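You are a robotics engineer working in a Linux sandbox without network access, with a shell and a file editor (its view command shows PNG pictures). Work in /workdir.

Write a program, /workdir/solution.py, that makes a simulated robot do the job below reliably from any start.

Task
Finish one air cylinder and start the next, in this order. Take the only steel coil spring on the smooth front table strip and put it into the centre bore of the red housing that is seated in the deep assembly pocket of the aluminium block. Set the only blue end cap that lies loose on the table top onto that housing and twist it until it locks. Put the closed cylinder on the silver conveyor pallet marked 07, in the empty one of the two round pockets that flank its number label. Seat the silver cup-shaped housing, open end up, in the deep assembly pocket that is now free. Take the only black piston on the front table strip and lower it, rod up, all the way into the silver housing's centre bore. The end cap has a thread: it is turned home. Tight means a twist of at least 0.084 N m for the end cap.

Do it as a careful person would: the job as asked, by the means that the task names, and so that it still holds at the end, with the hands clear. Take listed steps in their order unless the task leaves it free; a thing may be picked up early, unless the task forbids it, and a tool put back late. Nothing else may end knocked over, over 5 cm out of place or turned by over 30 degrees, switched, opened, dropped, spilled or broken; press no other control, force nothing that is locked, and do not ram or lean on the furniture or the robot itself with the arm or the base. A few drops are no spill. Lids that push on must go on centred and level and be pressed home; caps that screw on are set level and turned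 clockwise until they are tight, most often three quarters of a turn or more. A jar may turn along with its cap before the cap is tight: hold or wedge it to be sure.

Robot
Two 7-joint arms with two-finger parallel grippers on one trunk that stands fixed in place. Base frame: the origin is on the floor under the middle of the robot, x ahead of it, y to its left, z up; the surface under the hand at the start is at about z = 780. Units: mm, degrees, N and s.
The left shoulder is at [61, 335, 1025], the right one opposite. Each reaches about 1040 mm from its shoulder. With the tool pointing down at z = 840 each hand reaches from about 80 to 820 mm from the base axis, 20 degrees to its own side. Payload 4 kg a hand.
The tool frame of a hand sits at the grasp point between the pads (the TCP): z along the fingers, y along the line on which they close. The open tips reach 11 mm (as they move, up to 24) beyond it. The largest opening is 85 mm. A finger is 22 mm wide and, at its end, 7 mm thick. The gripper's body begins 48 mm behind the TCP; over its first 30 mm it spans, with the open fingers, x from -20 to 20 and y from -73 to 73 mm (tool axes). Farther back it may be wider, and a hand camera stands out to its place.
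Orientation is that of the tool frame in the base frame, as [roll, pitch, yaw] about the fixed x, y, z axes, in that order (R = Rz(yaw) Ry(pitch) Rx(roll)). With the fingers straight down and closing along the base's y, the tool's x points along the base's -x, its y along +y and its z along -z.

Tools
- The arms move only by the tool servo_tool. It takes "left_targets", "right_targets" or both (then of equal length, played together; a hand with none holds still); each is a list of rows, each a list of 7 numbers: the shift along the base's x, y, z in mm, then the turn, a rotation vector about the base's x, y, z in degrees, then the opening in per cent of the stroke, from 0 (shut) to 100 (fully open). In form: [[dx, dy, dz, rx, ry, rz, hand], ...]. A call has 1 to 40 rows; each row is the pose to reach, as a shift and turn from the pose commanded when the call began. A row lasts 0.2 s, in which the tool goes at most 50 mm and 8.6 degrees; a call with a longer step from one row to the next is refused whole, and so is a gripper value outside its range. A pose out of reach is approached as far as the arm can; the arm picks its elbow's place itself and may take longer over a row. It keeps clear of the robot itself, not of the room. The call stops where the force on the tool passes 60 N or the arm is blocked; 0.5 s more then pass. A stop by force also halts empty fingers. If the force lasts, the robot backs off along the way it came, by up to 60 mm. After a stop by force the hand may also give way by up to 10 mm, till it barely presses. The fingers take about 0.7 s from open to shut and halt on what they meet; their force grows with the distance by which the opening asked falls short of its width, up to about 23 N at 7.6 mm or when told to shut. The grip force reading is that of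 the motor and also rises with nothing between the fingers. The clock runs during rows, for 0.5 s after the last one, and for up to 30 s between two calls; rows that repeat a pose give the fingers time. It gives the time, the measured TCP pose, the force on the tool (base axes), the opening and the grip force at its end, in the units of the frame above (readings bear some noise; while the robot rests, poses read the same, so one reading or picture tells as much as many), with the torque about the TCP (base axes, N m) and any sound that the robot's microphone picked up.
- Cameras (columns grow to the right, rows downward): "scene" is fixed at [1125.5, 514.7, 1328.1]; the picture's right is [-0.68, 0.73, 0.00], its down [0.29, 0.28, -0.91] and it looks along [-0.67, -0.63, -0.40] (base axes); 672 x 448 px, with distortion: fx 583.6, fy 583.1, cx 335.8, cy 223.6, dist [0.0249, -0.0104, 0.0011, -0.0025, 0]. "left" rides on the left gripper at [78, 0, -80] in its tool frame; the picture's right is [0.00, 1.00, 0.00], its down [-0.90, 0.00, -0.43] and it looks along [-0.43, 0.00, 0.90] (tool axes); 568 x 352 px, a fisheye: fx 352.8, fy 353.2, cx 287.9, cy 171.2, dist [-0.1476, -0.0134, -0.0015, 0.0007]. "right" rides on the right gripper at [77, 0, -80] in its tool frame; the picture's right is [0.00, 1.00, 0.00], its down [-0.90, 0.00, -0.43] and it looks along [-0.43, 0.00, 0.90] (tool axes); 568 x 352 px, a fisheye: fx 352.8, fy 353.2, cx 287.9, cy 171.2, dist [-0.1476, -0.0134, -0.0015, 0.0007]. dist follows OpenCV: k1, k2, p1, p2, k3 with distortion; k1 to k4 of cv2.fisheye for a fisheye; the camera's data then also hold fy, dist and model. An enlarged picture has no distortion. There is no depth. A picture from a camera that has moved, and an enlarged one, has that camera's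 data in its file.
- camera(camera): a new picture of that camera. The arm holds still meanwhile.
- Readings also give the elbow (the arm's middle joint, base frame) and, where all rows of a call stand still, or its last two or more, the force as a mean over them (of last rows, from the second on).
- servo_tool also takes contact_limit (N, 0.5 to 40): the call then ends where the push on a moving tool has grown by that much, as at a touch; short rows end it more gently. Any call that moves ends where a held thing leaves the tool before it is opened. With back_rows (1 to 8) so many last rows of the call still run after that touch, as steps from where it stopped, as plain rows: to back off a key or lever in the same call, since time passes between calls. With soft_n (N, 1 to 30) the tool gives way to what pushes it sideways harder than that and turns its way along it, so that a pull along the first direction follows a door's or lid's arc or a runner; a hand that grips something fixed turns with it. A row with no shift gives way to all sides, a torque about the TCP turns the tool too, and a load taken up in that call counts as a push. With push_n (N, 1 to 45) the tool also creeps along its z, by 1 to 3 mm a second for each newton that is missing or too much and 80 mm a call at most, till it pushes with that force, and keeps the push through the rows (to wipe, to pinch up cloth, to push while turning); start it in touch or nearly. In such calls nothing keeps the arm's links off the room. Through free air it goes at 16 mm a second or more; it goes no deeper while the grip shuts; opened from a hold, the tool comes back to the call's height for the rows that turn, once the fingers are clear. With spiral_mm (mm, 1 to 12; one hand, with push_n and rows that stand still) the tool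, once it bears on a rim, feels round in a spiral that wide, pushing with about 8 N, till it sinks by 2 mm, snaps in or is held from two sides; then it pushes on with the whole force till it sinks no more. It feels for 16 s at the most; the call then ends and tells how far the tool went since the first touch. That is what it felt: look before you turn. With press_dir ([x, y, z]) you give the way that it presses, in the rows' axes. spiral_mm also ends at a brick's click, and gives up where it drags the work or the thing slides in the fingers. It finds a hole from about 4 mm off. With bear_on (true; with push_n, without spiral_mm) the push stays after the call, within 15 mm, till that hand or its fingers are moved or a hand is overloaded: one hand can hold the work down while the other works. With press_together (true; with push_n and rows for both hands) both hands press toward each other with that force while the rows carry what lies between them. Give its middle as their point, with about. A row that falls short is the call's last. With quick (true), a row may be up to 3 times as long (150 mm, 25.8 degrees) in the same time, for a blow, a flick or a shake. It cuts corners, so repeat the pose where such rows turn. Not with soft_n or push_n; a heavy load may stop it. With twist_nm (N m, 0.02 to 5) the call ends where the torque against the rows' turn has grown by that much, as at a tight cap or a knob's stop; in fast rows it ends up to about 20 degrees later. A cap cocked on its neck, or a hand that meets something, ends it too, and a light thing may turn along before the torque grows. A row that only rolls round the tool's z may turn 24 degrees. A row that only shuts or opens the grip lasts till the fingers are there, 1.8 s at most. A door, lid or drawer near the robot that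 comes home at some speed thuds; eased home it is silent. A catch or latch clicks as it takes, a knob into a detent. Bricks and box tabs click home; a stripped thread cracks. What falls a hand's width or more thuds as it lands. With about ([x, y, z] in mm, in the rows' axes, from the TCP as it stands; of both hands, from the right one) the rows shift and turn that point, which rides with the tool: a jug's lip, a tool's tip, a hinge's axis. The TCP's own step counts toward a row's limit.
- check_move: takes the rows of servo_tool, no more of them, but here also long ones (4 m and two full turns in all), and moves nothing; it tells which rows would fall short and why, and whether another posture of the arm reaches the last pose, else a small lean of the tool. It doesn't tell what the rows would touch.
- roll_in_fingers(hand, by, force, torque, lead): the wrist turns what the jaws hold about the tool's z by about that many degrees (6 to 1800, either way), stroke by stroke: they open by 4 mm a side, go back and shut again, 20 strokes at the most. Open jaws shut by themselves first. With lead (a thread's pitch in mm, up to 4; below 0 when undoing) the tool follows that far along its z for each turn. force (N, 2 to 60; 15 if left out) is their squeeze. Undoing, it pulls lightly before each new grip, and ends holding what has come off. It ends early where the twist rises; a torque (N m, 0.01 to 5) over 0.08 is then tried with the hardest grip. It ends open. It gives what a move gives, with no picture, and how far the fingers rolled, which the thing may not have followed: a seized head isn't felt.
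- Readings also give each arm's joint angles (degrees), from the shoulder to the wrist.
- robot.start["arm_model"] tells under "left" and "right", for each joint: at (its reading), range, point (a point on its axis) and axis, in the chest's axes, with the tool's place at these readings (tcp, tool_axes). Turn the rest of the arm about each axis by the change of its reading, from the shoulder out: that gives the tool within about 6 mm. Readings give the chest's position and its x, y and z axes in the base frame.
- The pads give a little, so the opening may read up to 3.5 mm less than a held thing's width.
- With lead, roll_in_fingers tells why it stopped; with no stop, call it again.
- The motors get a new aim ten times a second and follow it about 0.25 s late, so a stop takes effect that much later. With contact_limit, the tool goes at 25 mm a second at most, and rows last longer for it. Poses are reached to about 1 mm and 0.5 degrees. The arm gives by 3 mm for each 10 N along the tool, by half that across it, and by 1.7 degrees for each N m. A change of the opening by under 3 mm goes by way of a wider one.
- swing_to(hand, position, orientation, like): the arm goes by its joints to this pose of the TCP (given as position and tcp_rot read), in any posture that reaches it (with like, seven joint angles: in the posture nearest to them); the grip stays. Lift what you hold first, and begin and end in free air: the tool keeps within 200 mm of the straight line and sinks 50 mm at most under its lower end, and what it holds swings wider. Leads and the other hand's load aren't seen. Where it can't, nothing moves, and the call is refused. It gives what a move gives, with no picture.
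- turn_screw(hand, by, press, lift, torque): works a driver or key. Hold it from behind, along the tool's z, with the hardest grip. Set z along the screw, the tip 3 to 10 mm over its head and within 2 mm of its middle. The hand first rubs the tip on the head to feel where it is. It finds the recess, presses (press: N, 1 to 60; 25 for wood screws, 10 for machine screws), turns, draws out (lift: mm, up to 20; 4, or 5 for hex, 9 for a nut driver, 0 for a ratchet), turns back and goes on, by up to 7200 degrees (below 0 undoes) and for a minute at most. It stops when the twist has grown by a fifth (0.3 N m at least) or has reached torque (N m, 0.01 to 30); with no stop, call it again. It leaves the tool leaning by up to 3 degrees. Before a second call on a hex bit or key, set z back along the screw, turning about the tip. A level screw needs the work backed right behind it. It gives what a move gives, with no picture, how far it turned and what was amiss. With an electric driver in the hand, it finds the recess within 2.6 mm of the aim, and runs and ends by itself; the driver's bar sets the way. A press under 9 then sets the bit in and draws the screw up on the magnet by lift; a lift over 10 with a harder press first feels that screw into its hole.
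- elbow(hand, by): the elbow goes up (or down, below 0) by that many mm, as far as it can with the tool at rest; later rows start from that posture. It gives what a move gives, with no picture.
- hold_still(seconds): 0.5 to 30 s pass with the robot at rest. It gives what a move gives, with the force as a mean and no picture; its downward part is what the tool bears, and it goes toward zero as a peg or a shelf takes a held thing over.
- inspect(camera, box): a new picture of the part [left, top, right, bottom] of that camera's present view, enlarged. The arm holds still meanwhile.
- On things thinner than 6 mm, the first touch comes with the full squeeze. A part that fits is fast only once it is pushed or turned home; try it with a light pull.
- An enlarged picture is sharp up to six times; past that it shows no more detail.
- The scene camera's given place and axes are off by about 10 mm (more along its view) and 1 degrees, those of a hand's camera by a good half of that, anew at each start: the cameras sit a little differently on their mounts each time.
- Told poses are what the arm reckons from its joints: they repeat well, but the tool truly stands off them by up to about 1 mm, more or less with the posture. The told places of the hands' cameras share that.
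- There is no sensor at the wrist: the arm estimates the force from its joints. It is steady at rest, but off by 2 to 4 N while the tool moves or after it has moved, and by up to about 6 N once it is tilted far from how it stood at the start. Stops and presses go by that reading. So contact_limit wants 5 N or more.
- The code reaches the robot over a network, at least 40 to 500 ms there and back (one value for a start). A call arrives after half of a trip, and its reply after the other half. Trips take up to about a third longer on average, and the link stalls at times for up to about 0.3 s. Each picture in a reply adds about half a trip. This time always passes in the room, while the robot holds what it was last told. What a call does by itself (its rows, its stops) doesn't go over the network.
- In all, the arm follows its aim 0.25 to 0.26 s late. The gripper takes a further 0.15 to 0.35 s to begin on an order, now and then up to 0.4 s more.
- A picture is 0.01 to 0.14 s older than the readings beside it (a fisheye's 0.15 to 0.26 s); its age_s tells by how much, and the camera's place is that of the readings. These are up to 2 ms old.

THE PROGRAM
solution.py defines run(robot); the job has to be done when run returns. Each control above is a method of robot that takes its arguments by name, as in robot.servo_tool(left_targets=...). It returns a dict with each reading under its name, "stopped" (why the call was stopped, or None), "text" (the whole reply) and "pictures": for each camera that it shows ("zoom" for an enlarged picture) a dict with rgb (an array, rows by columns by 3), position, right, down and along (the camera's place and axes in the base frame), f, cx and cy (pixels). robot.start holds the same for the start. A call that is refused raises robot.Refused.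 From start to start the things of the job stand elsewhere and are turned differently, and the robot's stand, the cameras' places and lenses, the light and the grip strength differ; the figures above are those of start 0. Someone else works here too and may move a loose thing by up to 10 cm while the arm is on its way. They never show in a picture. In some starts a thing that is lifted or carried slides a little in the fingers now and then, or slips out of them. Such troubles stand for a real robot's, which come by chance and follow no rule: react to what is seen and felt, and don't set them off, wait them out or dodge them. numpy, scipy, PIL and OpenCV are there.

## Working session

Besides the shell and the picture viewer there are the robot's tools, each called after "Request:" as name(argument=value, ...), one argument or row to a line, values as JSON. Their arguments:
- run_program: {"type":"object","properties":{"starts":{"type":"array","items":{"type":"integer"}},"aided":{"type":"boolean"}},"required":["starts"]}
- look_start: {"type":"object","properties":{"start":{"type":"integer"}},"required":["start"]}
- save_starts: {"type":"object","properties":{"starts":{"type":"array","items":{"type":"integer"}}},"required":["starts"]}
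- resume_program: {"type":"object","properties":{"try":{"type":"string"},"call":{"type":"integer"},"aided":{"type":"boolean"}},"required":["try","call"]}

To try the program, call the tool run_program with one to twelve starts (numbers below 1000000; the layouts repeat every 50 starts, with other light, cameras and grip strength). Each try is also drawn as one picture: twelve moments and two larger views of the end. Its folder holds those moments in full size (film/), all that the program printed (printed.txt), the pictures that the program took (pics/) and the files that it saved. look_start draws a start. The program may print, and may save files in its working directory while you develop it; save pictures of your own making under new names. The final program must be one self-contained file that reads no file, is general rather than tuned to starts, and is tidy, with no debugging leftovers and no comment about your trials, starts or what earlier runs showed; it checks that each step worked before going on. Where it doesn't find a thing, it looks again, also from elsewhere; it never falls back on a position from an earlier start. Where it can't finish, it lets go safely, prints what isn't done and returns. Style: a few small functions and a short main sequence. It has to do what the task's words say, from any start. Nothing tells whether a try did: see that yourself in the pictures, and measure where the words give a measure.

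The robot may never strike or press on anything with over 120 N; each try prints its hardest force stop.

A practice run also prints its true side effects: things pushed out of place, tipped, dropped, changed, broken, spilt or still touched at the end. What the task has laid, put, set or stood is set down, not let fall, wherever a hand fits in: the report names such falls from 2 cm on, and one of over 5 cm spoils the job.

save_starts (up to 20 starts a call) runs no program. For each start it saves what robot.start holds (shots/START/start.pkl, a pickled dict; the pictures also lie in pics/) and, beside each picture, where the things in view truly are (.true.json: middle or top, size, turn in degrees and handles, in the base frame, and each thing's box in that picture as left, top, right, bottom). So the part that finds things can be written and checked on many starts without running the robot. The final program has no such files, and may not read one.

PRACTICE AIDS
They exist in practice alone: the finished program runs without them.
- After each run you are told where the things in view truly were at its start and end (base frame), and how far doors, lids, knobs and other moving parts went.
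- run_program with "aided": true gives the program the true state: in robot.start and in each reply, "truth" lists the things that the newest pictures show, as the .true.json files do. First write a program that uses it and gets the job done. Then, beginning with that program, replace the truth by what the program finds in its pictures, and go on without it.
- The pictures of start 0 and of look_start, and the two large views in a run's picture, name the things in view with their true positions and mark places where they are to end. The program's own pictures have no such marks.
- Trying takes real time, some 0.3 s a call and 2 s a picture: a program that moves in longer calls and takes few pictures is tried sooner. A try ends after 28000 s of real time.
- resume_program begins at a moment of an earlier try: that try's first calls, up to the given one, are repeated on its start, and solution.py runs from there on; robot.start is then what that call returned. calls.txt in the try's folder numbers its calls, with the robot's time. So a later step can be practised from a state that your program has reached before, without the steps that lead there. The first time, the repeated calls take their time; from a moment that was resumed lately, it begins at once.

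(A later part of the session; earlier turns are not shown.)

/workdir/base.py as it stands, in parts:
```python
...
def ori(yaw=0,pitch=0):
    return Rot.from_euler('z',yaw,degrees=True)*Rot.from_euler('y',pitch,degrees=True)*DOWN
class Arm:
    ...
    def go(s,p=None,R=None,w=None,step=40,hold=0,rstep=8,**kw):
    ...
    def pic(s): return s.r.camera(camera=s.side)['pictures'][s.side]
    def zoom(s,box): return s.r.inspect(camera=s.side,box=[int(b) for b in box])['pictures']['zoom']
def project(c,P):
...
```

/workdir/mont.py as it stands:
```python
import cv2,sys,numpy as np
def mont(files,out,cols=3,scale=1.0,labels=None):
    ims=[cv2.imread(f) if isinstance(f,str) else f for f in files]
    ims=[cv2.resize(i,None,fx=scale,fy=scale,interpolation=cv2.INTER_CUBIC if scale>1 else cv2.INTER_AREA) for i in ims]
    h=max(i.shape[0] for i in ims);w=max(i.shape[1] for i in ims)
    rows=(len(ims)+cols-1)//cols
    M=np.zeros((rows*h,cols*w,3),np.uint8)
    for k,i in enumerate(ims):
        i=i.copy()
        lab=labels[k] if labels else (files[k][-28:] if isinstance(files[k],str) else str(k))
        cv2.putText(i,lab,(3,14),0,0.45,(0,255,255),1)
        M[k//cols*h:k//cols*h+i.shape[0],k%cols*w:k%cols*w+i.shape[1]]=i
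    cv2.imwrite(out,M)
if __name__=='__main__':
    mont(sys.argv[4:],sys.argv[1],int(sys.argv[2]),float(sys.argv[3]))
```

```bash
cd /workdir/runs/002_start0; ls . pics; cut -c1-900 printed.txt; cat calls.txt | cut -c1-200
```

```text
.:
calls.txt
film
film.png
pics
printed.txt
solution.py

pics:
000_left.json
000_left.png
000_right.json
000_right.png
000_scene.json
000_scene.png
002_right.json
002_right.png
003_zoom.json
003_zoom.png
005_right.json
005_right.png
006_zoom.json
006_zoom.png
009_right.json
009_right.png
010_zoom.json
010_zoom.png
013_right.json
013_right.png
016_right.json
016_right.png
017_zoom.json
017_zoom.png
019_right.json
019_right.png
020_zoom.json
020_zoom.png
021_right.json
021_right.png
022_scene.json
022_scene.png
024_left.json
024_left.png
025_zoom.json
025_zoom.png
026_left.json
026_left.png
028_left.json
028_left.png
 t 2.3 cmd [ 450. -165.  900.] pos [ 449.4 -164.6  899.9] rot [-180.0, -0.1, 180.0] F [0.5 1.  0. ] M [-0.08 -0.18  0.06] w 85.1 gf 0.0 stop None J [-12.3, 36.3, -54.1, 102.3, 33.8, 59.4, 125.3]
dict_keys(['stopped', 'text', 'time_s', 'left_position', 'left_tcp_rot', 'left_contact_force', 'left_moment', 'left_grip_width', 'left_grasp_force', 'left_joint angles', 'left_elbow', 'right_position', 'right_tcp_rot', 'right_contact_force', 'right_moment', 'right_grip_width', 'right_grasp_force', 'right_joint angles', 'right_elbow', "right joints allow a turn about the tool's z of", 'chest position', 'chest axes', 'truth', 'pictures']) dict_keys([]) time_s: 2.3
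left_position: [447.8, 105.1, 1130.0]
left_tcp_rot: [-180.0, 0.0, 180.0]
left_contact_force: [-0.5, 0.7, 0.2]
left_moment: [-0.18, -0.08, 0.04]
left_grip_width: 85.1
left_grasp_force: 0.1
left_joint angles: [14.8, 20.4, -23.9, 67.8, 8.2, 93.4, 143.1]
left_elbow: [201.1, 298.7, 1419.9]
right_position: [449.4, -164.6, 899.9]
right_tcp_rot: [-180.0, -0.1, 180.0]
right_contact_force: [0.5, 1.0, 0.0]
right_moment: [-0.08, -0.18, 0.06]
right_grip_width: 85.1
right_grasp_force: 0.0
right_joint angles: [-12.3, 36.3, -54.1, 102.3, 33.8, 59.4, 125.3]
right_elbow: [298.0, -389.9, 1366.9]
right joints allow a turn about the tool's z of: [360.0, -80.0]
chest position: [-0.0, -0.0, 1024.7]
chest axes: [[1.0, 0.0, 0.0], [0.0, 1.0, 0.0], [0.0, 0.0, 1.0]]
{'position': array([ 373.1, -165.5,  980.3]), 'right': array([-1.e-03,  1.e+00,  8.e-04]), 'down': array([9.033e-01, 5.000e-04, 4.289e-01]), 'along': array([ 0.4289,  0.0011, -0.9033]), 'f': 1847.9, 'cx': 283.0, 'cy': 668.5, 'age_s': 0.221, 'rgb': (568, 568, 3)} [288.37276047 102.8846365 ]
 t 3.9 cmd [450. -65. 860.] pos [449.6 -64.4 859.2] rot [-179.8, -0.1, 180.0] F [ 1.2  0.7 -0.9] M [0.07 0.19 0.07] w 85.1 gf 0.2 stop None J [5.1, 43.9, -48.5, 95.6, 37.6, 58.4, 113.6]
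{'position': array([373.3, -65.3, 939.5]), 'right': array([-7.e-04,  1.e+00, -6.e-04]), 'down': array([9.033e-01, 9.000e-04, 4.289e-01]), 'along': array([ 4.289e-01, -2.000e-04, -9.034e-01]), 'f': 2118.9, 'cx': 282.8, 'cy': 595.7, 'age_s': 0.208, 'rgb': (568, 568, 3)} [288.19038598 121.17546092]
 t 5.8 cmd [ 450. -230.  860.] pos [ 449.7 -230.   859.9] rot [179.8, 0.0, -179.9] F [0.5 1.1 1. ] M [-0.07  0.11  0.11] w 85.1 gf 0.0 stop None J [-20.8, 37.9, -52.2, 109.4, 37.8, 51.8, 129.7]
{'position': array([ 372.7, -231.3,  940.2]), 'right': array([-4.0e-04,  1.0e+00,  1.7e-03]), 'down': array([ 9.031e-01, -4.000e-04,  4.294e-01]), 'along': array([ 0.4294,  0.0017, -0.9031]), 'f': 2118.9, 'cx': 270.5, 'cy': 679.0, 'age_s': 0.213, 'rgb': (568, 568, 3)} [290.291991   108.11282382]
 t 8.1 cmd [ 450. -200. 1100.] pos [ 449.2 -200.4 1099.7] rot [179.9, 0.1, 180.0] F [ 0.3 -0.2 -1. ] M [ 0.14  0.02 -0.04] w 85.1 gf 0.1 stop None J [-23.2, 23.9, -63.9, 79.9, 21.3, 89.0, 141.1]
 t 10.2 cmd [ 750. -200. 1100.] pos [ 671.4 -200.4 1100.6] rot [179.8, 0.0, 180.0] F [ 0.1 -0.6  1.4] M [-0.03 -0.18  0.08] w 85.1 gf 0.0 stop None J [10.1, 57.4, -45.7, 5.6, 43.2, 118.6, 165.2]
 t 12.3 cmd [ 700. -220.  950.] pos [ 620.7 -220.2  950.2] rot [180.0, 0.1, -180.0] F [ 0.   0.2 -0.1] M [0.   0.05 0.03] w 85.1 gf 0.1 stop None J [-10.1, 47.7, -47.2, 65.3, 33.5, 79.8, 147.5]
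{'position': array([ 544.6, -220.8, 1030.2]), 'right': array([-7.e-04,  1.e+00,  5.e-04]), 'down': array([9.028e-01, 3.000e-04, 4.300e-01]), 'along': array([ 4.300e-01,  7.000e-04, -9.028e-01]), 'f': 1935.0, 'cx': 283.4, 'cy': 124.7, 'age_s': 0.222, 'rgb': (568, 568, 3)} [288.77620443 199.87820293]
[{'name': 'coil spring', 'centre': [420.0, -65.0, 788.0], 'size': [15.0, 15.0, 17.0], 'yaw': -90.0, 'tilt': 0, 'foot_top_z': [780.0, 797.0]}, {'name': 'housing in block', 'top': [794.0, -152.0, 810.0], 'size': [21.0, 21.0], 'yaw': -90.0}, {'name': 'cylinder housing', 'centre': [794.0, -152.0, 819.0], 'size': [40.0, 40.0, 25.0], 'yaw': -40.0, 'tilt': 0, 'foot_top_z': [807.0, 832.0]}, {'name': 'rear right pocket of pallet seven', 'top': [782.0, 213.0, 936.0], 'size': [42.0, 42.0], 'yaw': -90.0}, {'name': 'cylinder housing', 'centre': [420.0, -165.0, 792.0], 'size': [40.0, 40.0, 25.0], 'yaw': -90.0, 'tilt': 0, 'foot_top_z': [780.0, 805.0]}, {'name': 'deep assembly pocket', 'top': [794.0, -152.0, 807.0], 'size': [42.0, 42.0], 'yaw': -90.0}, {'name': 'piston', 'centre': [414.0, -230.0, 790.0], 'size': [19.0, 19.0, 21.0], 'yaw': -129.0, 'tilt': 0, 'foot_top_z': [780.0, 801.0]}, {'name': 'housi
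 t 14.1 cmd [ 800. -152.  950.] pos [ 720.4 -151.9  949.4] rot [180.0, -0.2, -180.0] F [ 0.3  0.7 -0.8] M [-0.11  0.    0.17] w 85.1 gf 0.1 stop None J [9.5, 65.5, -41.3, 19.2, 37.4, 99.7, 157.8]
{'position': array([ 644.5, -152.8, 1029.8]), 'right': array([-1.3e-03,  1.0e+00,  6.0e-04]), 'down': array([0.9032, 0.001 , 0.4293]), 'along': array([ 0.4293,  0.0011, -0.9032]), 'f': 1842.5, 'cx': 283.4, 'cy': -108.9, 'age_s': 0.208, 'rgb': (568, 568, 3)} [288.24837773 242.06021419]
[{'name': 'coil spring', 'centre': [420.0, -65.0, 788.0], 'size': [15.0, 15.0, 17.0], 'yaw': -90.0, 'tilt': 0, 'foot_top_z': [780.0, 797.0]}, {'name': 'housing in block', 'top': [794.0, -152.0, 810.0], 'size': [21.0, 21.0], 'yaw': -90.0}, {'name': 'cylinder housing', 'centre': [794.0, -152.0, 819.0], 'size': [40.0, 40.0, 25.0], 'yaw': -40.0, 'tilt': 0, 'foot_top_z': [807.0, 832.0]}, {'name': 'rear right pocket of pallet seven', 'top': [782.0, 213.0, 936.0], 'size': [42.0, 42.0], 'yaw': -90.0}, {'name': 'cylinder housing', 'centre': [420.0, -165.0, 792.0], 'size': [40.0, 40.0, 25.0], 'yaw': -90.0, 'tilt': 0, 'foot_top_z': [780.0, 805.0]}, {'name': 'deep assembly pocket', 'top': [794.0, -152.0, 807.0], 'size': [42.0, 42.0], 'yaw': -90.0}, {'name': 'piston', 'centre': [414.0, -230.0, 790.0], 'size': [19.0, 19.0, 21.0], 'yaw': -129.0, 'tilt': 0, 'foot_top_z': [780.0, 801.0]}, {'name': 'housi
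 t 17.5 cmd [ 760.  213. 1100.] pos [ 661.8  179.6 1108.1] rot [-180.0, 0.1, 179.9] F [ 0.6 -0.7 -0.6] M [0.09 0.03 0.16] w 85.1 gf 0.1 stop None J [13.7, 54.5, -2.4, 7.4, 2.2, 118.0, 166.0]
{'position': array([ 583.9,  179.5, 1187.7]), 'right': array([ 4.e-04,  1.e+00, -1.e-04]), 'down': array([ 9.016e-01, -3.000e-04,  4.325e-01]), 'along': array([ 4.325e-01, -3.000e-04, -9.016e-01]), 'f': 1775.6, 'cx': 81.9, 'cy': -130.3, 'age_s': 0.183, 'rgb': (568, 568, 3)} [324.77029559 247.77707617]
[{'name': 'coil spring', 'centre': [420.0, -65.0, 788.0], 'size': [15.0, 15.0, 17.0], 'yaw': -90.0, 'tilt': 0, 'foot_top_z': [780.0, 797.0]}, {'name': 'housing in block', 'top': [794.0, -152.0, 810.0], 'size': [21.0, 21.0], 'yaw': -90.0}, {'name': 'cylinder housing', 'centre': [794.0, -152.0, 819.0], 'size': [40.0, 40.0, 25.0], 'yaw': -40.0, 'tilt': 0, 'foot_top_z': [807.0, 832.0]}, {'name': 'rear right pocket of pallet seven', 'top': [782.0, 213.0, 936.0], 'size': [42.0, 42.0], 'yaw': -90.0}, {'name': 'cylinder housing', 'centre': [420.0, -165.0, 792.0], 'size': [40.0, 40.0, 25.0], 'yaw': -90.0, 'tilt': 0, 'foot_top_z': [780.0, 805.0]}, {'name': 'deep assembly pocket', 'top': [794.0, -152.0, 807.0], 'size': [42.0, 42.0], 'yaw': -90.0}, {'name': 'piston', 'centre': [414.0, -230.0, 790.0], 'size': [19.0, 19.0, 21.0], 'yaw': -129.0, 'tilt': 0, 'foot_top_z': [780.0, 801.0]}, {'name': 'housi
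 t 19.2 cmd [ 790.  213. 1020.] pos [ 691.9  180.3 1028.8] rot [-180.0, 0.1, 179.9] F [-0.4  0.2 -0.4] M [-0.01 -0.13 -0.2 ] w 85.1 gf 0.0 stop None J [12.6, 54.5, -3.1, 22.9, 2.6, 102.5, 166.2]
Traceback (most recent call last):
  File "solution.py", line 55, in run
    L.go([790,213,1020]);zz(L,[782,213,936],70)
                         ~~^^^^^^^^^^^^^^^^^^^^
  File "solution.py", line 44, in zz
    c=A.pic();u=project(c,P);z=A.zoom([u[0]-h,u[1]-h,u[0]+h,u[1]+h]);print({k:(v.shape if k=='rgb' else v) for k,v in z.items()},u)
                               ~~~~~~^^^^^^^^^^^^^^^^^^^^^^^^^^^^^^^
  File "solution.py", line 28, in zoom
    def zoom(s,box): return s.r.inspect(camera=s.side,box=[int(b) for b in box])['pictures']['zoom']
                            ~~~~~~~~~~~^^^^^^^^^^^^^^^^^^^^^^^^^^^^^^^^^^^^^^^^^
Refused: 354 is not a number from 0 to 352
1 2.3 s servo_tool
2 2.4 s camera
3 2.6 s inspect
4 3.9 s servo_tool
5 4.0 s camera
6 4.1 s inspect
7 5.8 s servo_tool
8 5.9 s camera
9 6.0 s inspect
10 8.1 s servo_tool
11 10.2 s servo_tool
12 10.3 s camera
13 12.3 s servo_tool
14 12.4 s camera
15 12.5 s inspect
16 14.1 s servo_tool
17 14.2 s camera
18 14.4 s inspect
19 14.6 s camera
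20 14.7 s camera
21 17.5 s servo_tool
22 17.6 s camera
23 17.8 s inspect
24 17.9 s camera
25 19.2 s servo_tool
26 19.3 s camera
```

```bash
cd /workdir; P=runs/002_start0/pics; python3 mont.py v/a.png 3 1 $P/{003,006,010,017,020,025}_zoom.png; python3 mont.py v/b.png 2 1.6 $P/{013_right,016_right,019_right,024_left,028_left,005_right}.png
```

```text
(no output)
```

View /workdir/v/a.png

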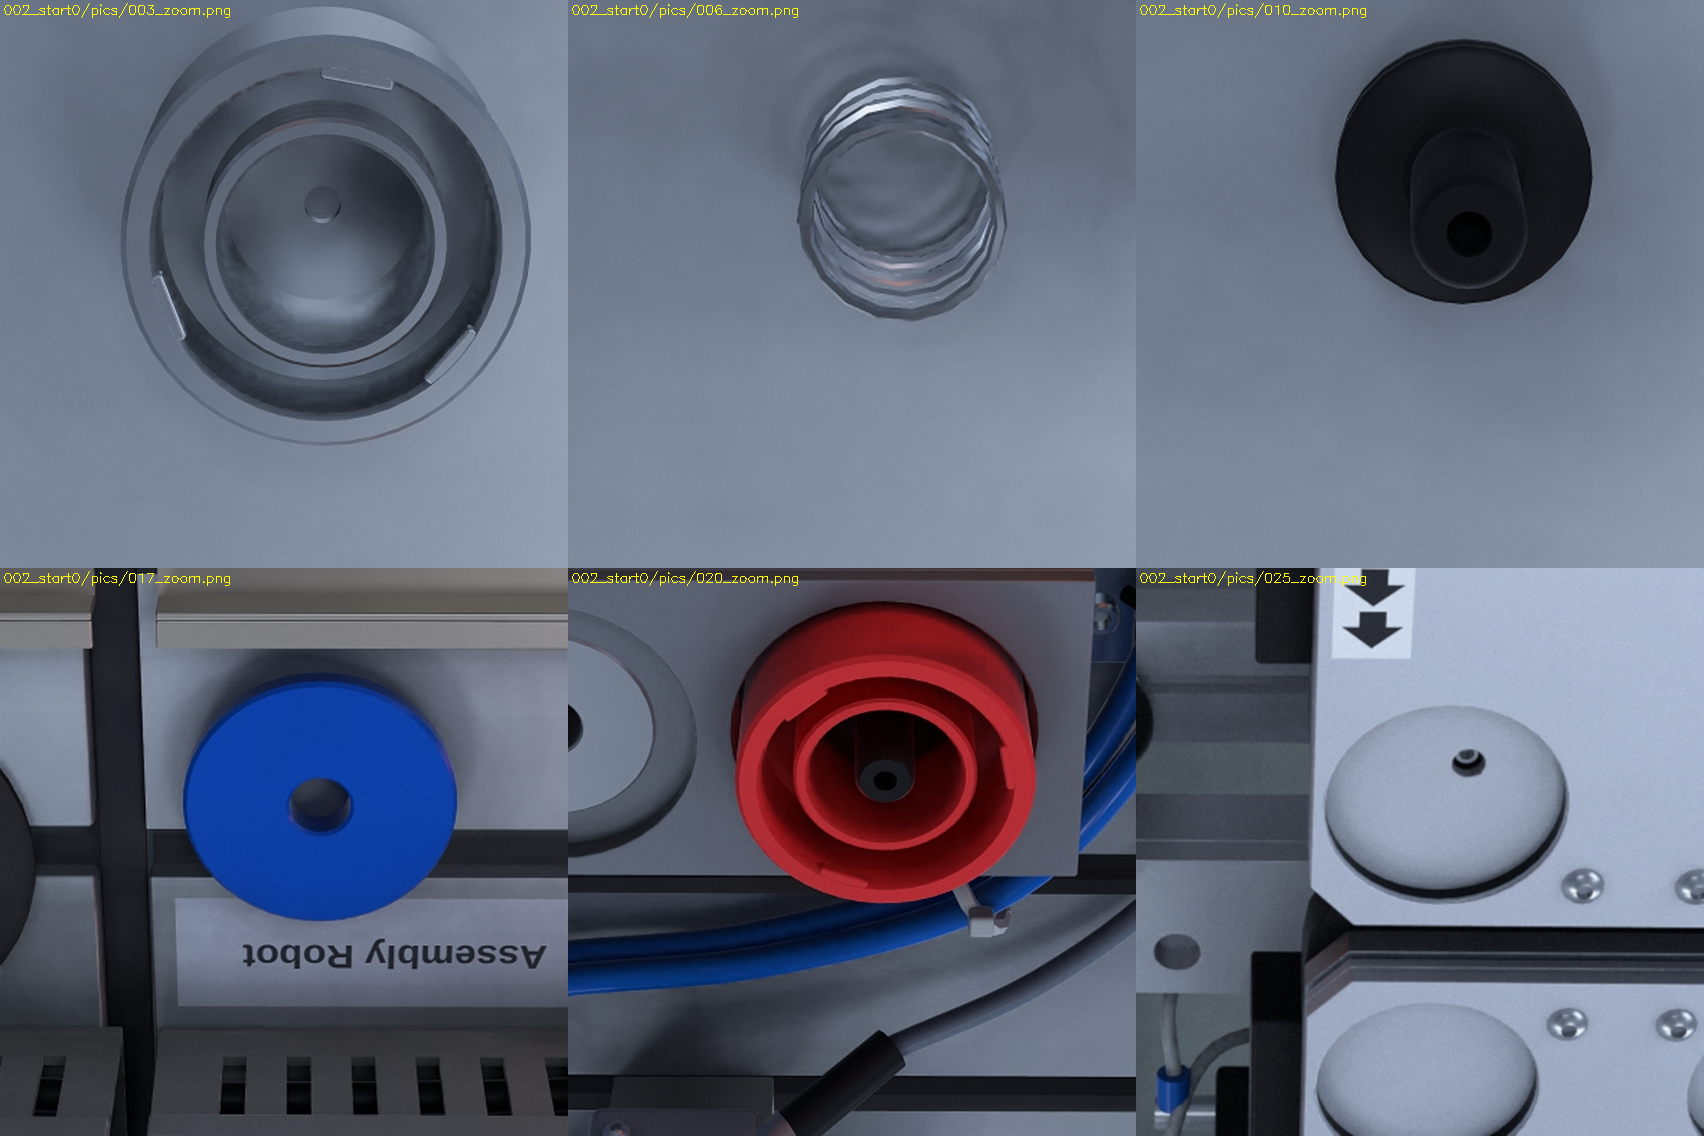

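View /workdir/v/b.png

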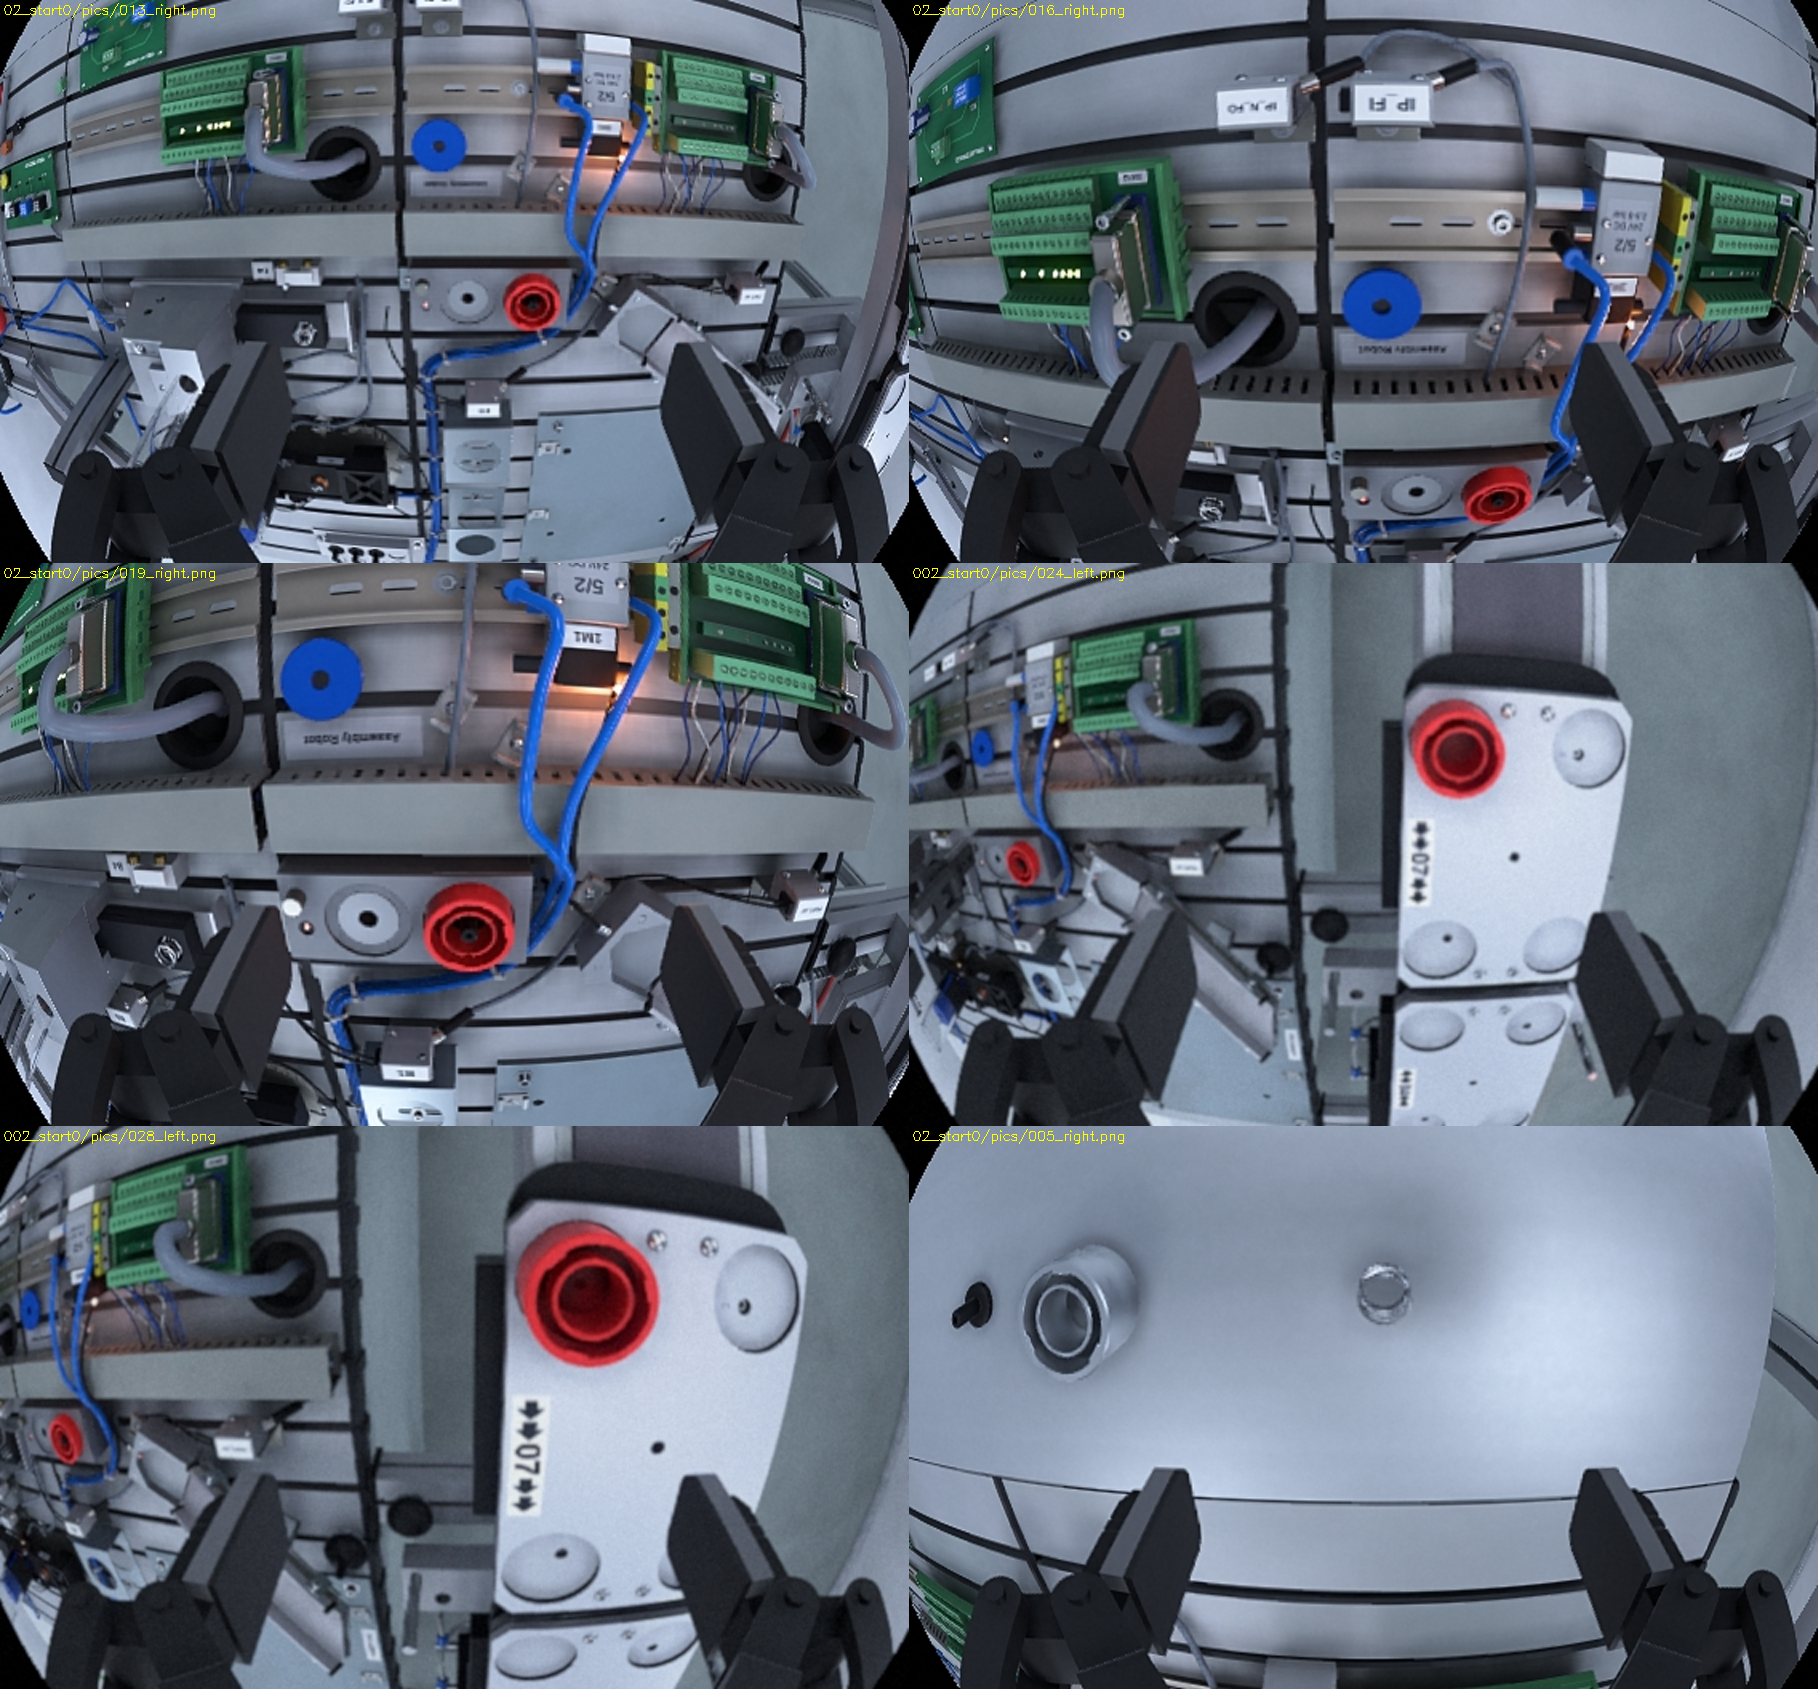

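```bash
cd /workdir; cat >> base.py <<'E'
def lean(heading,tilt):
    "camera on top; fingers point along heading, tilt from vertical"
    return Rot.from_euler('z',heading,degrees=True)*Rot.from_euler('y',-tilt,degrees=True)*Rot.from_euler('x',180,degrees=True)
def zz(A,P,h=50):
    c=A.pic();u=project(c,P);u=np.clip(u,[h,h],[568-h,352-h]);return A.zoom([u[0]-h,u[1]-h,u[0]+h,u[1]+h])
def sz(robot,P,h=50):
    c=SC[0];u=project(c,P);u=np.clip(u,[h,h],[672-h,448-h]);return robot.inspect(camera='scene',box=[int(b) for b in [u[0]-h,u[1]-h,u[0]+h,u[1]+h]])
SC=[]
E
cat > ex2.py <<'E'
def run(robot):
    SC.append(robot.start['pictures']['scene'])
    R=Arm(robot,'right');L=Arm(robot,'left')
    L.go([350,300,1200])
    R.go([400,-250,1050],ori(-90));print(R.d['text'])
    R.go([400,-300,900],ori(-180))
    sz(robot,[400,-300,980],110)
    R.go([400,-300,900],w=0,hold=4)
    sz(robot,[400,-300,910],40);R.pic()
    R.go([450,-250,950],lean(0,30),w=85);R.pic()
    for p in [[550,-300,950],[650,-330,950],[650,-270,950],[650,-200,950],[650,-130,950],[720,-130,950],[720,-200,950],[720,-270,950],[790,-270,950],[790,-200,950],[790,-130,950],[780,-202,880]]:
        R.go(p,hold=1);R.pic()
    sz(robot,[750,-200,880],110)
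    zz(R,[794,-202,830],70)
    for k in range(4):
        R.go(R.p+[0.3,0.3,0]);
    for k in range(4):
        R.go(R.p-[0.3,0.3,0]);
    for k in range(4):
        R.go(R.p-[0,0,0.3]);
    for k in range(4):
        R.go(R.p+[0,0,0.3]);
E
cat base.py ex2.py > solution.py
```

```text
(no output)
```

Request:
run_program(
  starts=[7],
  aided=true,
)

```text
start 7: the program ran to its end; ended at 42 s after 52 calls; force stops 0; side effects: none; picture: runs/003_start7/film.png
truly, at the start (base frame, mm): coil spring middle [420.0, -120.0, 788.0], turned -90.0 degrees; housing in block top [794.0, -202.0, 810.0], turned -90.0 degrees; cylinder housing middle [794.0, -202.0, 819.0], turned -40.0 degrees; rear right pocket of pallet seven top [782.0, 163.0, 936.0], turned -90.0 degrees; cylinder housing middle [409.0, -183.0, 792.0], turned -49.0 degrees; deep assembly pocket top [794.0, -202.0, 807.0], turned -90.0 degrees; piston middle [403.0, -291.0, 790.0], turned -66.0 degrees; housing silver top [409.0, -183.0, 783.0], turned -160.0 degrees; cylinder housing middle [663.0, 163.0, 948.0], turned -35.0 degrees; conveyor pallet middle [715.0, 196.0, 922.0], turned -90.0 degrees
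truly, at the end (base frame, mm): coil spring middle [420.0, -120.0, 788.0], turned -90.0 degrees; housing in block top [794.0, -202.0, 810.0], turned -90.0 degrees; cylinder housing middle [794.0, -202.0, 819.0], turned -40.0 degrees; rear right pocket of pallet seven top [782.0, 163.0, 936.0], turned -90.0 degrees; cylinder housing middle [409.0, -183.0, 792.0], turned -49.0 degrees; deep assembly pocket top [794.0, -202.0, 807.0], turned -90.0 degrees; piston middle [403.0, -291.0, 790.0], turned -66.0 degrees; housing silver top [409.0, -183.0, 783.0], turned -160.0 degrees; piston middle [794.0, -202.0, 820.0], turned -90.0 degrees; duct cover middle [747.0, -124.0, 809.0], turned -90.0 degrees; end cap middle [687.0, -270.0, 784.0], turned -90.0 degrees; coil spring middle [834.0, -382.0, 806.0], turned -90.0 degrees; spring slide middle [834.0, -425.0, 796.0], slid to 0.0 (shut 0.0, open 80.0); coil spring middle [834.0, -462.0, 813.0], turned -90.0 degrees; plate clamp knob middle [903.0, 36.0, 793.0], turned to 0.0 degrees (shut 0.0, open 360.0); duct cover middle [747.0, -475.0, 809.0], turned -90.0 degrees
truly, parts that move: spring slide slides from 0 (shut) to 80 (open) mm: 0 at the start, 0 to 0 on the way, 0 at the end; plate clamp knob turns from 0 (shut) to 360 (open) degrees: 0 at the start, 0 to 0 on the way, 0 at the end; conveyor clamp knob turns from 0 (shut) to 360 (open) degrees: 0 at the start, 0 to 0 on the way, 0 at the end
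01.2  880.4] rot [179.8, -30.2, 0.1] F [ 0.7 -1.6  1.5] M [-0.13  0.04  0.08] w 84.8 gf 0.1 stop None J [37.0, 54.9, 50.3, 74.8, -54.1, 40.6, 22.6]
 t 33.4 cmd [ 780.9 -201.1  880. ] pos [ 780.7 -201.2  880.3] rot [179.8, -30.2, 0.1] F [ 0.6 -1.7  1.6] M [-0.13  0.04  0.1 ] w 84.8 gf 0.0 stop None J [37.0, 54.9, 50.3, 74.8, -54.1, 40.6, 22.6]
 t 34.2 cmd [ 780.6 -201.4  880. ] pos [ 780.7 -201.2  880.3] rot [179.8, -30.2, 0.1] F [ 0.7 -1.6  1.5] M [-0.13  0.02  0.09] w 84.8 gf 0.0 stop None J [37.0, 54.9, 50.3, 74.8, -54.1, 40.6, 22.6]
 t 35.0 cmd [ 780.3 -201.7  880. ] pos [ 780.7 -201.2  880.3] rot [179.8, -30.2, 0.1] F [ 0.6 -1.4  1.5] M [-0.16  0.02  0.05] w 84.8 gf 0.2 stop None J [37.0, 54.9, 50.3, 74.8, -54.1, 40.6, 22.6]
 t 35.7 cmd [ 780. -202.  880.] pos [ 779.9 -201.8  880. ] rot [179.9, -30.2, 0.1] F [ 0.6 -1.4  0.8] M [-0.11  0.02 -0.04] w 84.8 gf 0.0 stop None J [37.0, 54.8, 50.2, 75.0, -54.2, 40.5, 22.8]
 t 36.5 cmd [ 780.  -202.   879.7] pos [ 779.9 -201.9  879.6] rot [179.8, -30.2, 0.1] F [ 1.1 -1.4  0.7] M [-0.1   0.07 -0.01] w 84.8 gf 0.1 stop None J [37.0, 54.8, 50.3, 75.0, -54.1, 40.5, 22.8]
 t 37.3 cmd [ 780.  -202.   879.4] pos [ 780.1 -201.9  879.1] rot [179.8, -30.2, 0.1] F [ 0.5 -1.3  0.6] M [-0.07 -0.02 -0.06] w 84.8 gf 0.1 stop None J [37.0, 54.9, 50.2, 75.0, -54.2, 40.4, 22.9]
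 t 38.0 cmd [ 780.  -202.   879.1] pos [ 780. -202.  879.] rot [179.8, -30.2, 0.1] F [ 0.5 -1.3  0.4] M [-0.07 -0.07 -0.08] w 84.8 gf 0.0 stop None J [37.0, 54.9, 50.2, 75.1, -54.2, 40.4, 22.9]
 t 38.8 cmd [ 780.  -202.   878.8] pos [ 780.  -202.   879.1] rot [179.8, -30.2, 0.1] F [ 0.5 -1.4  0.3] M [-0.05 -0.05 -0.07] w 84.8 gf 0.0 stop None J [37.0, 54.9, 50.2, 75.1, -54.2, 40.4, 22.9]
 t 39.5 cmd [ 780.  -202.   879.1] pos [ 780.  -202.   879.1] rot [179.8, -30.2, 0.1] F [ 0.5 -1.3  0.4] M [-0.07 -0.05 -0.08] w 84.8 gf 0.0 stop None J [37.0, 54.9, 50.2, 75.1, -54.2, 40.4, 22.9]
 t 40.3 cmd [ 780.  -202.   879.4] pos [ 780. -202.  879.] rot [179.8, -30.2, 0.1] F [ 0.6 -1.1  0.6] M [-0.09 -0.01 -0.09] w 84.8 gf 0.1 stop None J [37.0, 54.9, 50.2, 75.1, -54.2, 40.4, 22.9]
 t 41.1 cmd [ 780.  -202.   879.7] pos [ 780.1 -201.8  879.9] rot [179.8, -30.2, 0.1] F [ 0.6 -1.   0.9] M [-0.09  0.01 -0.13] w 84.8 gf 0.1 stop None J [37.0, 54.8, 50.2, 75.0, -54.1, 40.5, 22.8]
 t 41.9 cmd [ 780. -202.  880.] pos [ 780.  -201.8  879.8] rot [179.8, -30.2, 0.1] F [ 0.5 -1.4  0.9] M [-0.05 -0.02 -0.11] w 84.8 gf 0.1 stop None J [37.0, 54.8, 50.2, 75.0, -54.1, 40.5, 22.8]
```

```bash
cd /workdir; grep '^ t' runs/003_start7/printed.txt | head -22| cut -c1-250; P=runs/003_start7/pics; ls $P/*.png; python3 mont.py v/a.png 2 1.2 $P/*_zoom.png; python3 mont.py v/b.png 3 1.1 $(ls $P/*_right.png | tail -n +2| head -15)
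```

```text
 t 2.5 cmd [ 350.  300. 1200.] pos [ 349.6  299.3 1200.1] rot [-180.0, 0.0, 179.8] F [0.7 0.8 0.7] M [-0.13  0.02  0.04] w 85.2 gf 0.1 stop None J [18.0, -2.6, 11.5, 80.8, 0.5, 101.8, 173.7]
 t 5.6 cmd [ 400. -250. 1050.] pos [ 400.  -250.3 1049.2] rot [-180.0, 0.0, 89.9] F [ 1.1 -2.3  1.6] M [ 0.26  0.11 -0.04] w 85.2 gf 0.1 stop None J [59.0, 7.7, 53.0, 100.5, -6.3, 75.0, 85.2]
 t 8.6 cmd [ 400. -300.  900.] pos [ 400.1 -300.4  899.3] rot [179.8, 0.2, 0.1] F [ 1.7 -0.3  0.9] M [0.01 0.26 0.16] w 85.2 gf 0.1 stop None J [53.8, 26.3, 66.4, 119.6, -30.2, 53.4, 29.5]
 t 11.3 cmd [ 400. -300.  900.] pos [ 399.9 -300.2  899.5] rot [179.8, 0.2, 0.2] F [ 1.6 -0.5  1. ] M [0.04 0.23 0.08] w 0.0 gf 26.6 stop None J [53.8, 26.3, 66.4, 119.7, -30.1, 53.4, 29.6]
 t 12.9 cmd [ 450. -250.  950.] pos [ 449.7 -249.4  950.1] rot [179.9, -30.2, 0.1] F [ 0.3 -0.7 -0.3] M [-0.12 -0.15  0.01] w 84.8 gf 0.1 stop None J [92.6, 12.4, 86.5, 133.8, -27.0, 16.9, 14.5]
 t 14.6 cmd [ 550. -300.  950.] pos [ 550.  -300.6  950.1] rot [179.8, -30.1, 0.1] F [ 0.9 -0.8 -0.4] M [-0.23 -0.08 -0.02] w 84.8 gf 0.1 stop None J [50.2, 20.8, 58.6, 119.8, -48.4, 25.0, 42.2]
 t 16.0 cmd [ 650. -330.  950.] pos [ 649.9 -330.5  949.1] rot [179.8, -30.1, 0.1] F [2.5 0.1 0.4] M [-0.21  0.11 -0.09] w 84.8 gf 0.0 stop None J [33.8, 32.1, 50.9, 102.2, -52.6, 34.7, 44.7]
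 t 17.3 cmd [ 650. -270.  950.] pos [ 649.9 -269.3  949.6] rot [179.8, -30.2, 0.1] F [0.5 0.5 1.8] M [-0.43  0.02 -0.02] w 84.8 gf 0.1 stop None J [43.5, 33.8, 54.4, 101.5, -50.3, 34.2, 35.4]
 t 18.6 cmd [ 650. -200.  950.] pos [ 650.  -200.   950.2] rot [179.8, -30.2, 0.2] F [ 0.3 -1.4  0. ] M [-0.1  -0.04  0.09] w 84.8 gf 0.1 stop None J [52.7, 36.7, 57.2, 98.6, -46.9, 35.3, 23.8]
 t 19.8 cmd [ 650. -130.  950.] pos [ 650.  -130.5  949.2] rot [179.8, -30.2, 0.1] F [ 1.  -0.7  1. ] M [-0.08 -0.08 -0.15] w 84.8 gf 0.1 stop None J [60.6, 41.6, 61.2, 93.6, -45.9, 38.9, 13.9]
 t 21.1 cmd [ 720. -130.  950.] pos [ 720.  -130.1  949.9] rot [179.8, -30.1, 0.1] F [ 1.3 -1.8  1.6] M [0.05 0.19 0.01] w 84.8 gf 0.0 stop None J [51.0, 47.8, 57.8, 79.1, -46.2, 45.2, 11.4]
 t 22.4 cmd [ 720. -200.  950.] pos [ 720.  -200.2  949.9] rot [179.9, -30.2, 0.1] F [ 1.3 -1.3 -0.7] M [-0.07  0.03  0.1 ] w 84.8 gf 0.2 stop None J [44.9, 44.4, 55.9, 84.3, -49.1, 42.6, 22.1]
 t 23.8 cmd [ 720. -270.  950.] pos [ 719.8 -270.   949.9] rot [179.9, -30.2, 0.1] F [ 1.7 -2.   1. ] M [-0.03  0.36  0.08] w 84.8 gf 0.1 stop None J [36.9, 41.8, 53.0, 87.2, -51.3, 41.5, 31.8]
 t 25.0 cmd [ 790. -270.  950.] pos [ 789.9 -270.8  949.4] rot [179.8, -30.1, 0.1] F [ 1.4 -0.9  0.1] M [-0.22  0.22 -0.1 ] w 84.8 gf 0.0 stop None J [30.0, 49.7, 51.6, 70.4, -50.5, 48.7, 25.3]
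 t 26.4 cmd [ 790. -200.  950.] pos [ 790.4 -200.1  949.7] rot [179.8, -30.2, 0.2] F [ 1.4 -1.   2.5] M [-0.05  0.14 -0.08] w 84.8 gf 0.1 stop None J [36.9, 52.2, 54.6, 67.1, -49.2, 50.2, 16.7]
 t 27.7 cmd [ 790. -130.  950.] pos [ 789.7 -129.8  949.3] rot [179.7, -30.1, 0.2] F [ 1.9 -2.4 -1.9] M [0.1  0.   0.11] w 84.8 gf 0.0 stop None J [42.3, 55.4, 57.3, 61.7, -47.8, 53.1, 7.5]
 t 29.2 cmd [ 780. -202.  880.] pos [ 779.7 -202.1  880. ] rot [179.9, -30.2, 0.1] F [ 1.4 -1.6  1.5] M [-0.09  0.19  0.04] w 84.8 gf 0.1 stop None J [37.0, 54.8, 50.3, 75.1, -54.2, 40.5, 22.9]
 t 30.4 cmd [ 780.3 -201.7  880. ] pos [ 779.7 -202.1  880.1] rot [179.8, -30.2, 0.1] F [ 1.  -1.7  1.7] M [-0.07  0.18  0.04] w 84.8 gf 0.1 stop None J [37.0, 54.8, 50.3, 75.1, -54.2, 40.5, 22.9]
 t 31.1 cmd [ 780.6 -201.4  880. ] pos [ 780.7 -201.2  880.3] rot [179.8, -30.2, 0.1] F [ 0.8 -1.8  1.2] M [-0.11  0.01  0.11] w 84.8 gf 0.2 stop None J [37.0, 54.9, 50.3, 74.7, -54.1, 40.7, 22.6]
 t 31.9 cmd [ 780.9 -201.1  880. ] pos [ 780.7 -201.2  880.3] rot [179.8, -30.2, 0.1] F [ 0.8 -1.5  1.4] M [-0.14  0.03  0.07] w 84.8 gf 0.1 stop None J [37.0, 54.9, 50.3, 74.8, -54.1, 40.6, 22.6]
 t 32.6 cmd [ 781.2 -200.8  880. ] pos [ 780.7 -201.2  880.4] rot [179.8, -30.2, 0.1] F [ 0.7 -1.6  1.5] M [-0.13  0.04  0.08] w 84.8 gf 0.1 stop None J [37.0, 54.9, 50.3, 74.8, -54.1, 40.6, 22.6]
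 t 33.4 cmd [ 780.9 -201.1  880. ] pos [ 780.7 -201.2  880.3] rot [179.8, -30.2, 0.1] F [ 0.6 -1.7  1.6] M [-0.13  0.04  0.1 ] w 84.8 gf 0.0 stop None J [37.0, 54.9, 50.3, 74.8, -54.1, 40.6, 22.6]
runs/003_start7/pics/000_left.png
runs/003_start7/pics/000_right.png
runs/003_start7/pics/000_scene.png
runs/003_start7/pics/005_zoom.png
runs/003_start7/pics/008_zoom.png
runs/003_start7/pics/009_right.png
runs/003_start7/pics/011_right.png
runs/003_start7/pics/013_right.png
runs/003_start7/pics/015_right.png
runs/003_start7/pics/018_right.png
runs/003_start7/pics/020_right.png
runs/003_start7/pics/022_right.png
runs/003_start7/pics/024_right.png
runs/003_start7/pics/027_right.png
runs/003_start7/pics/029_right.png
runs/003_start7/pics/031_right.png
runs/003_start7/pics/033_right.png
runs/003_start7/pics/036_right.png
runs/003_start7/pics/038_right.png
runs/003_start7/pics/039_zoom.png
runs/003_start7/pics/040_right.png
runs/003_start7/pics/041_zoom.png
```

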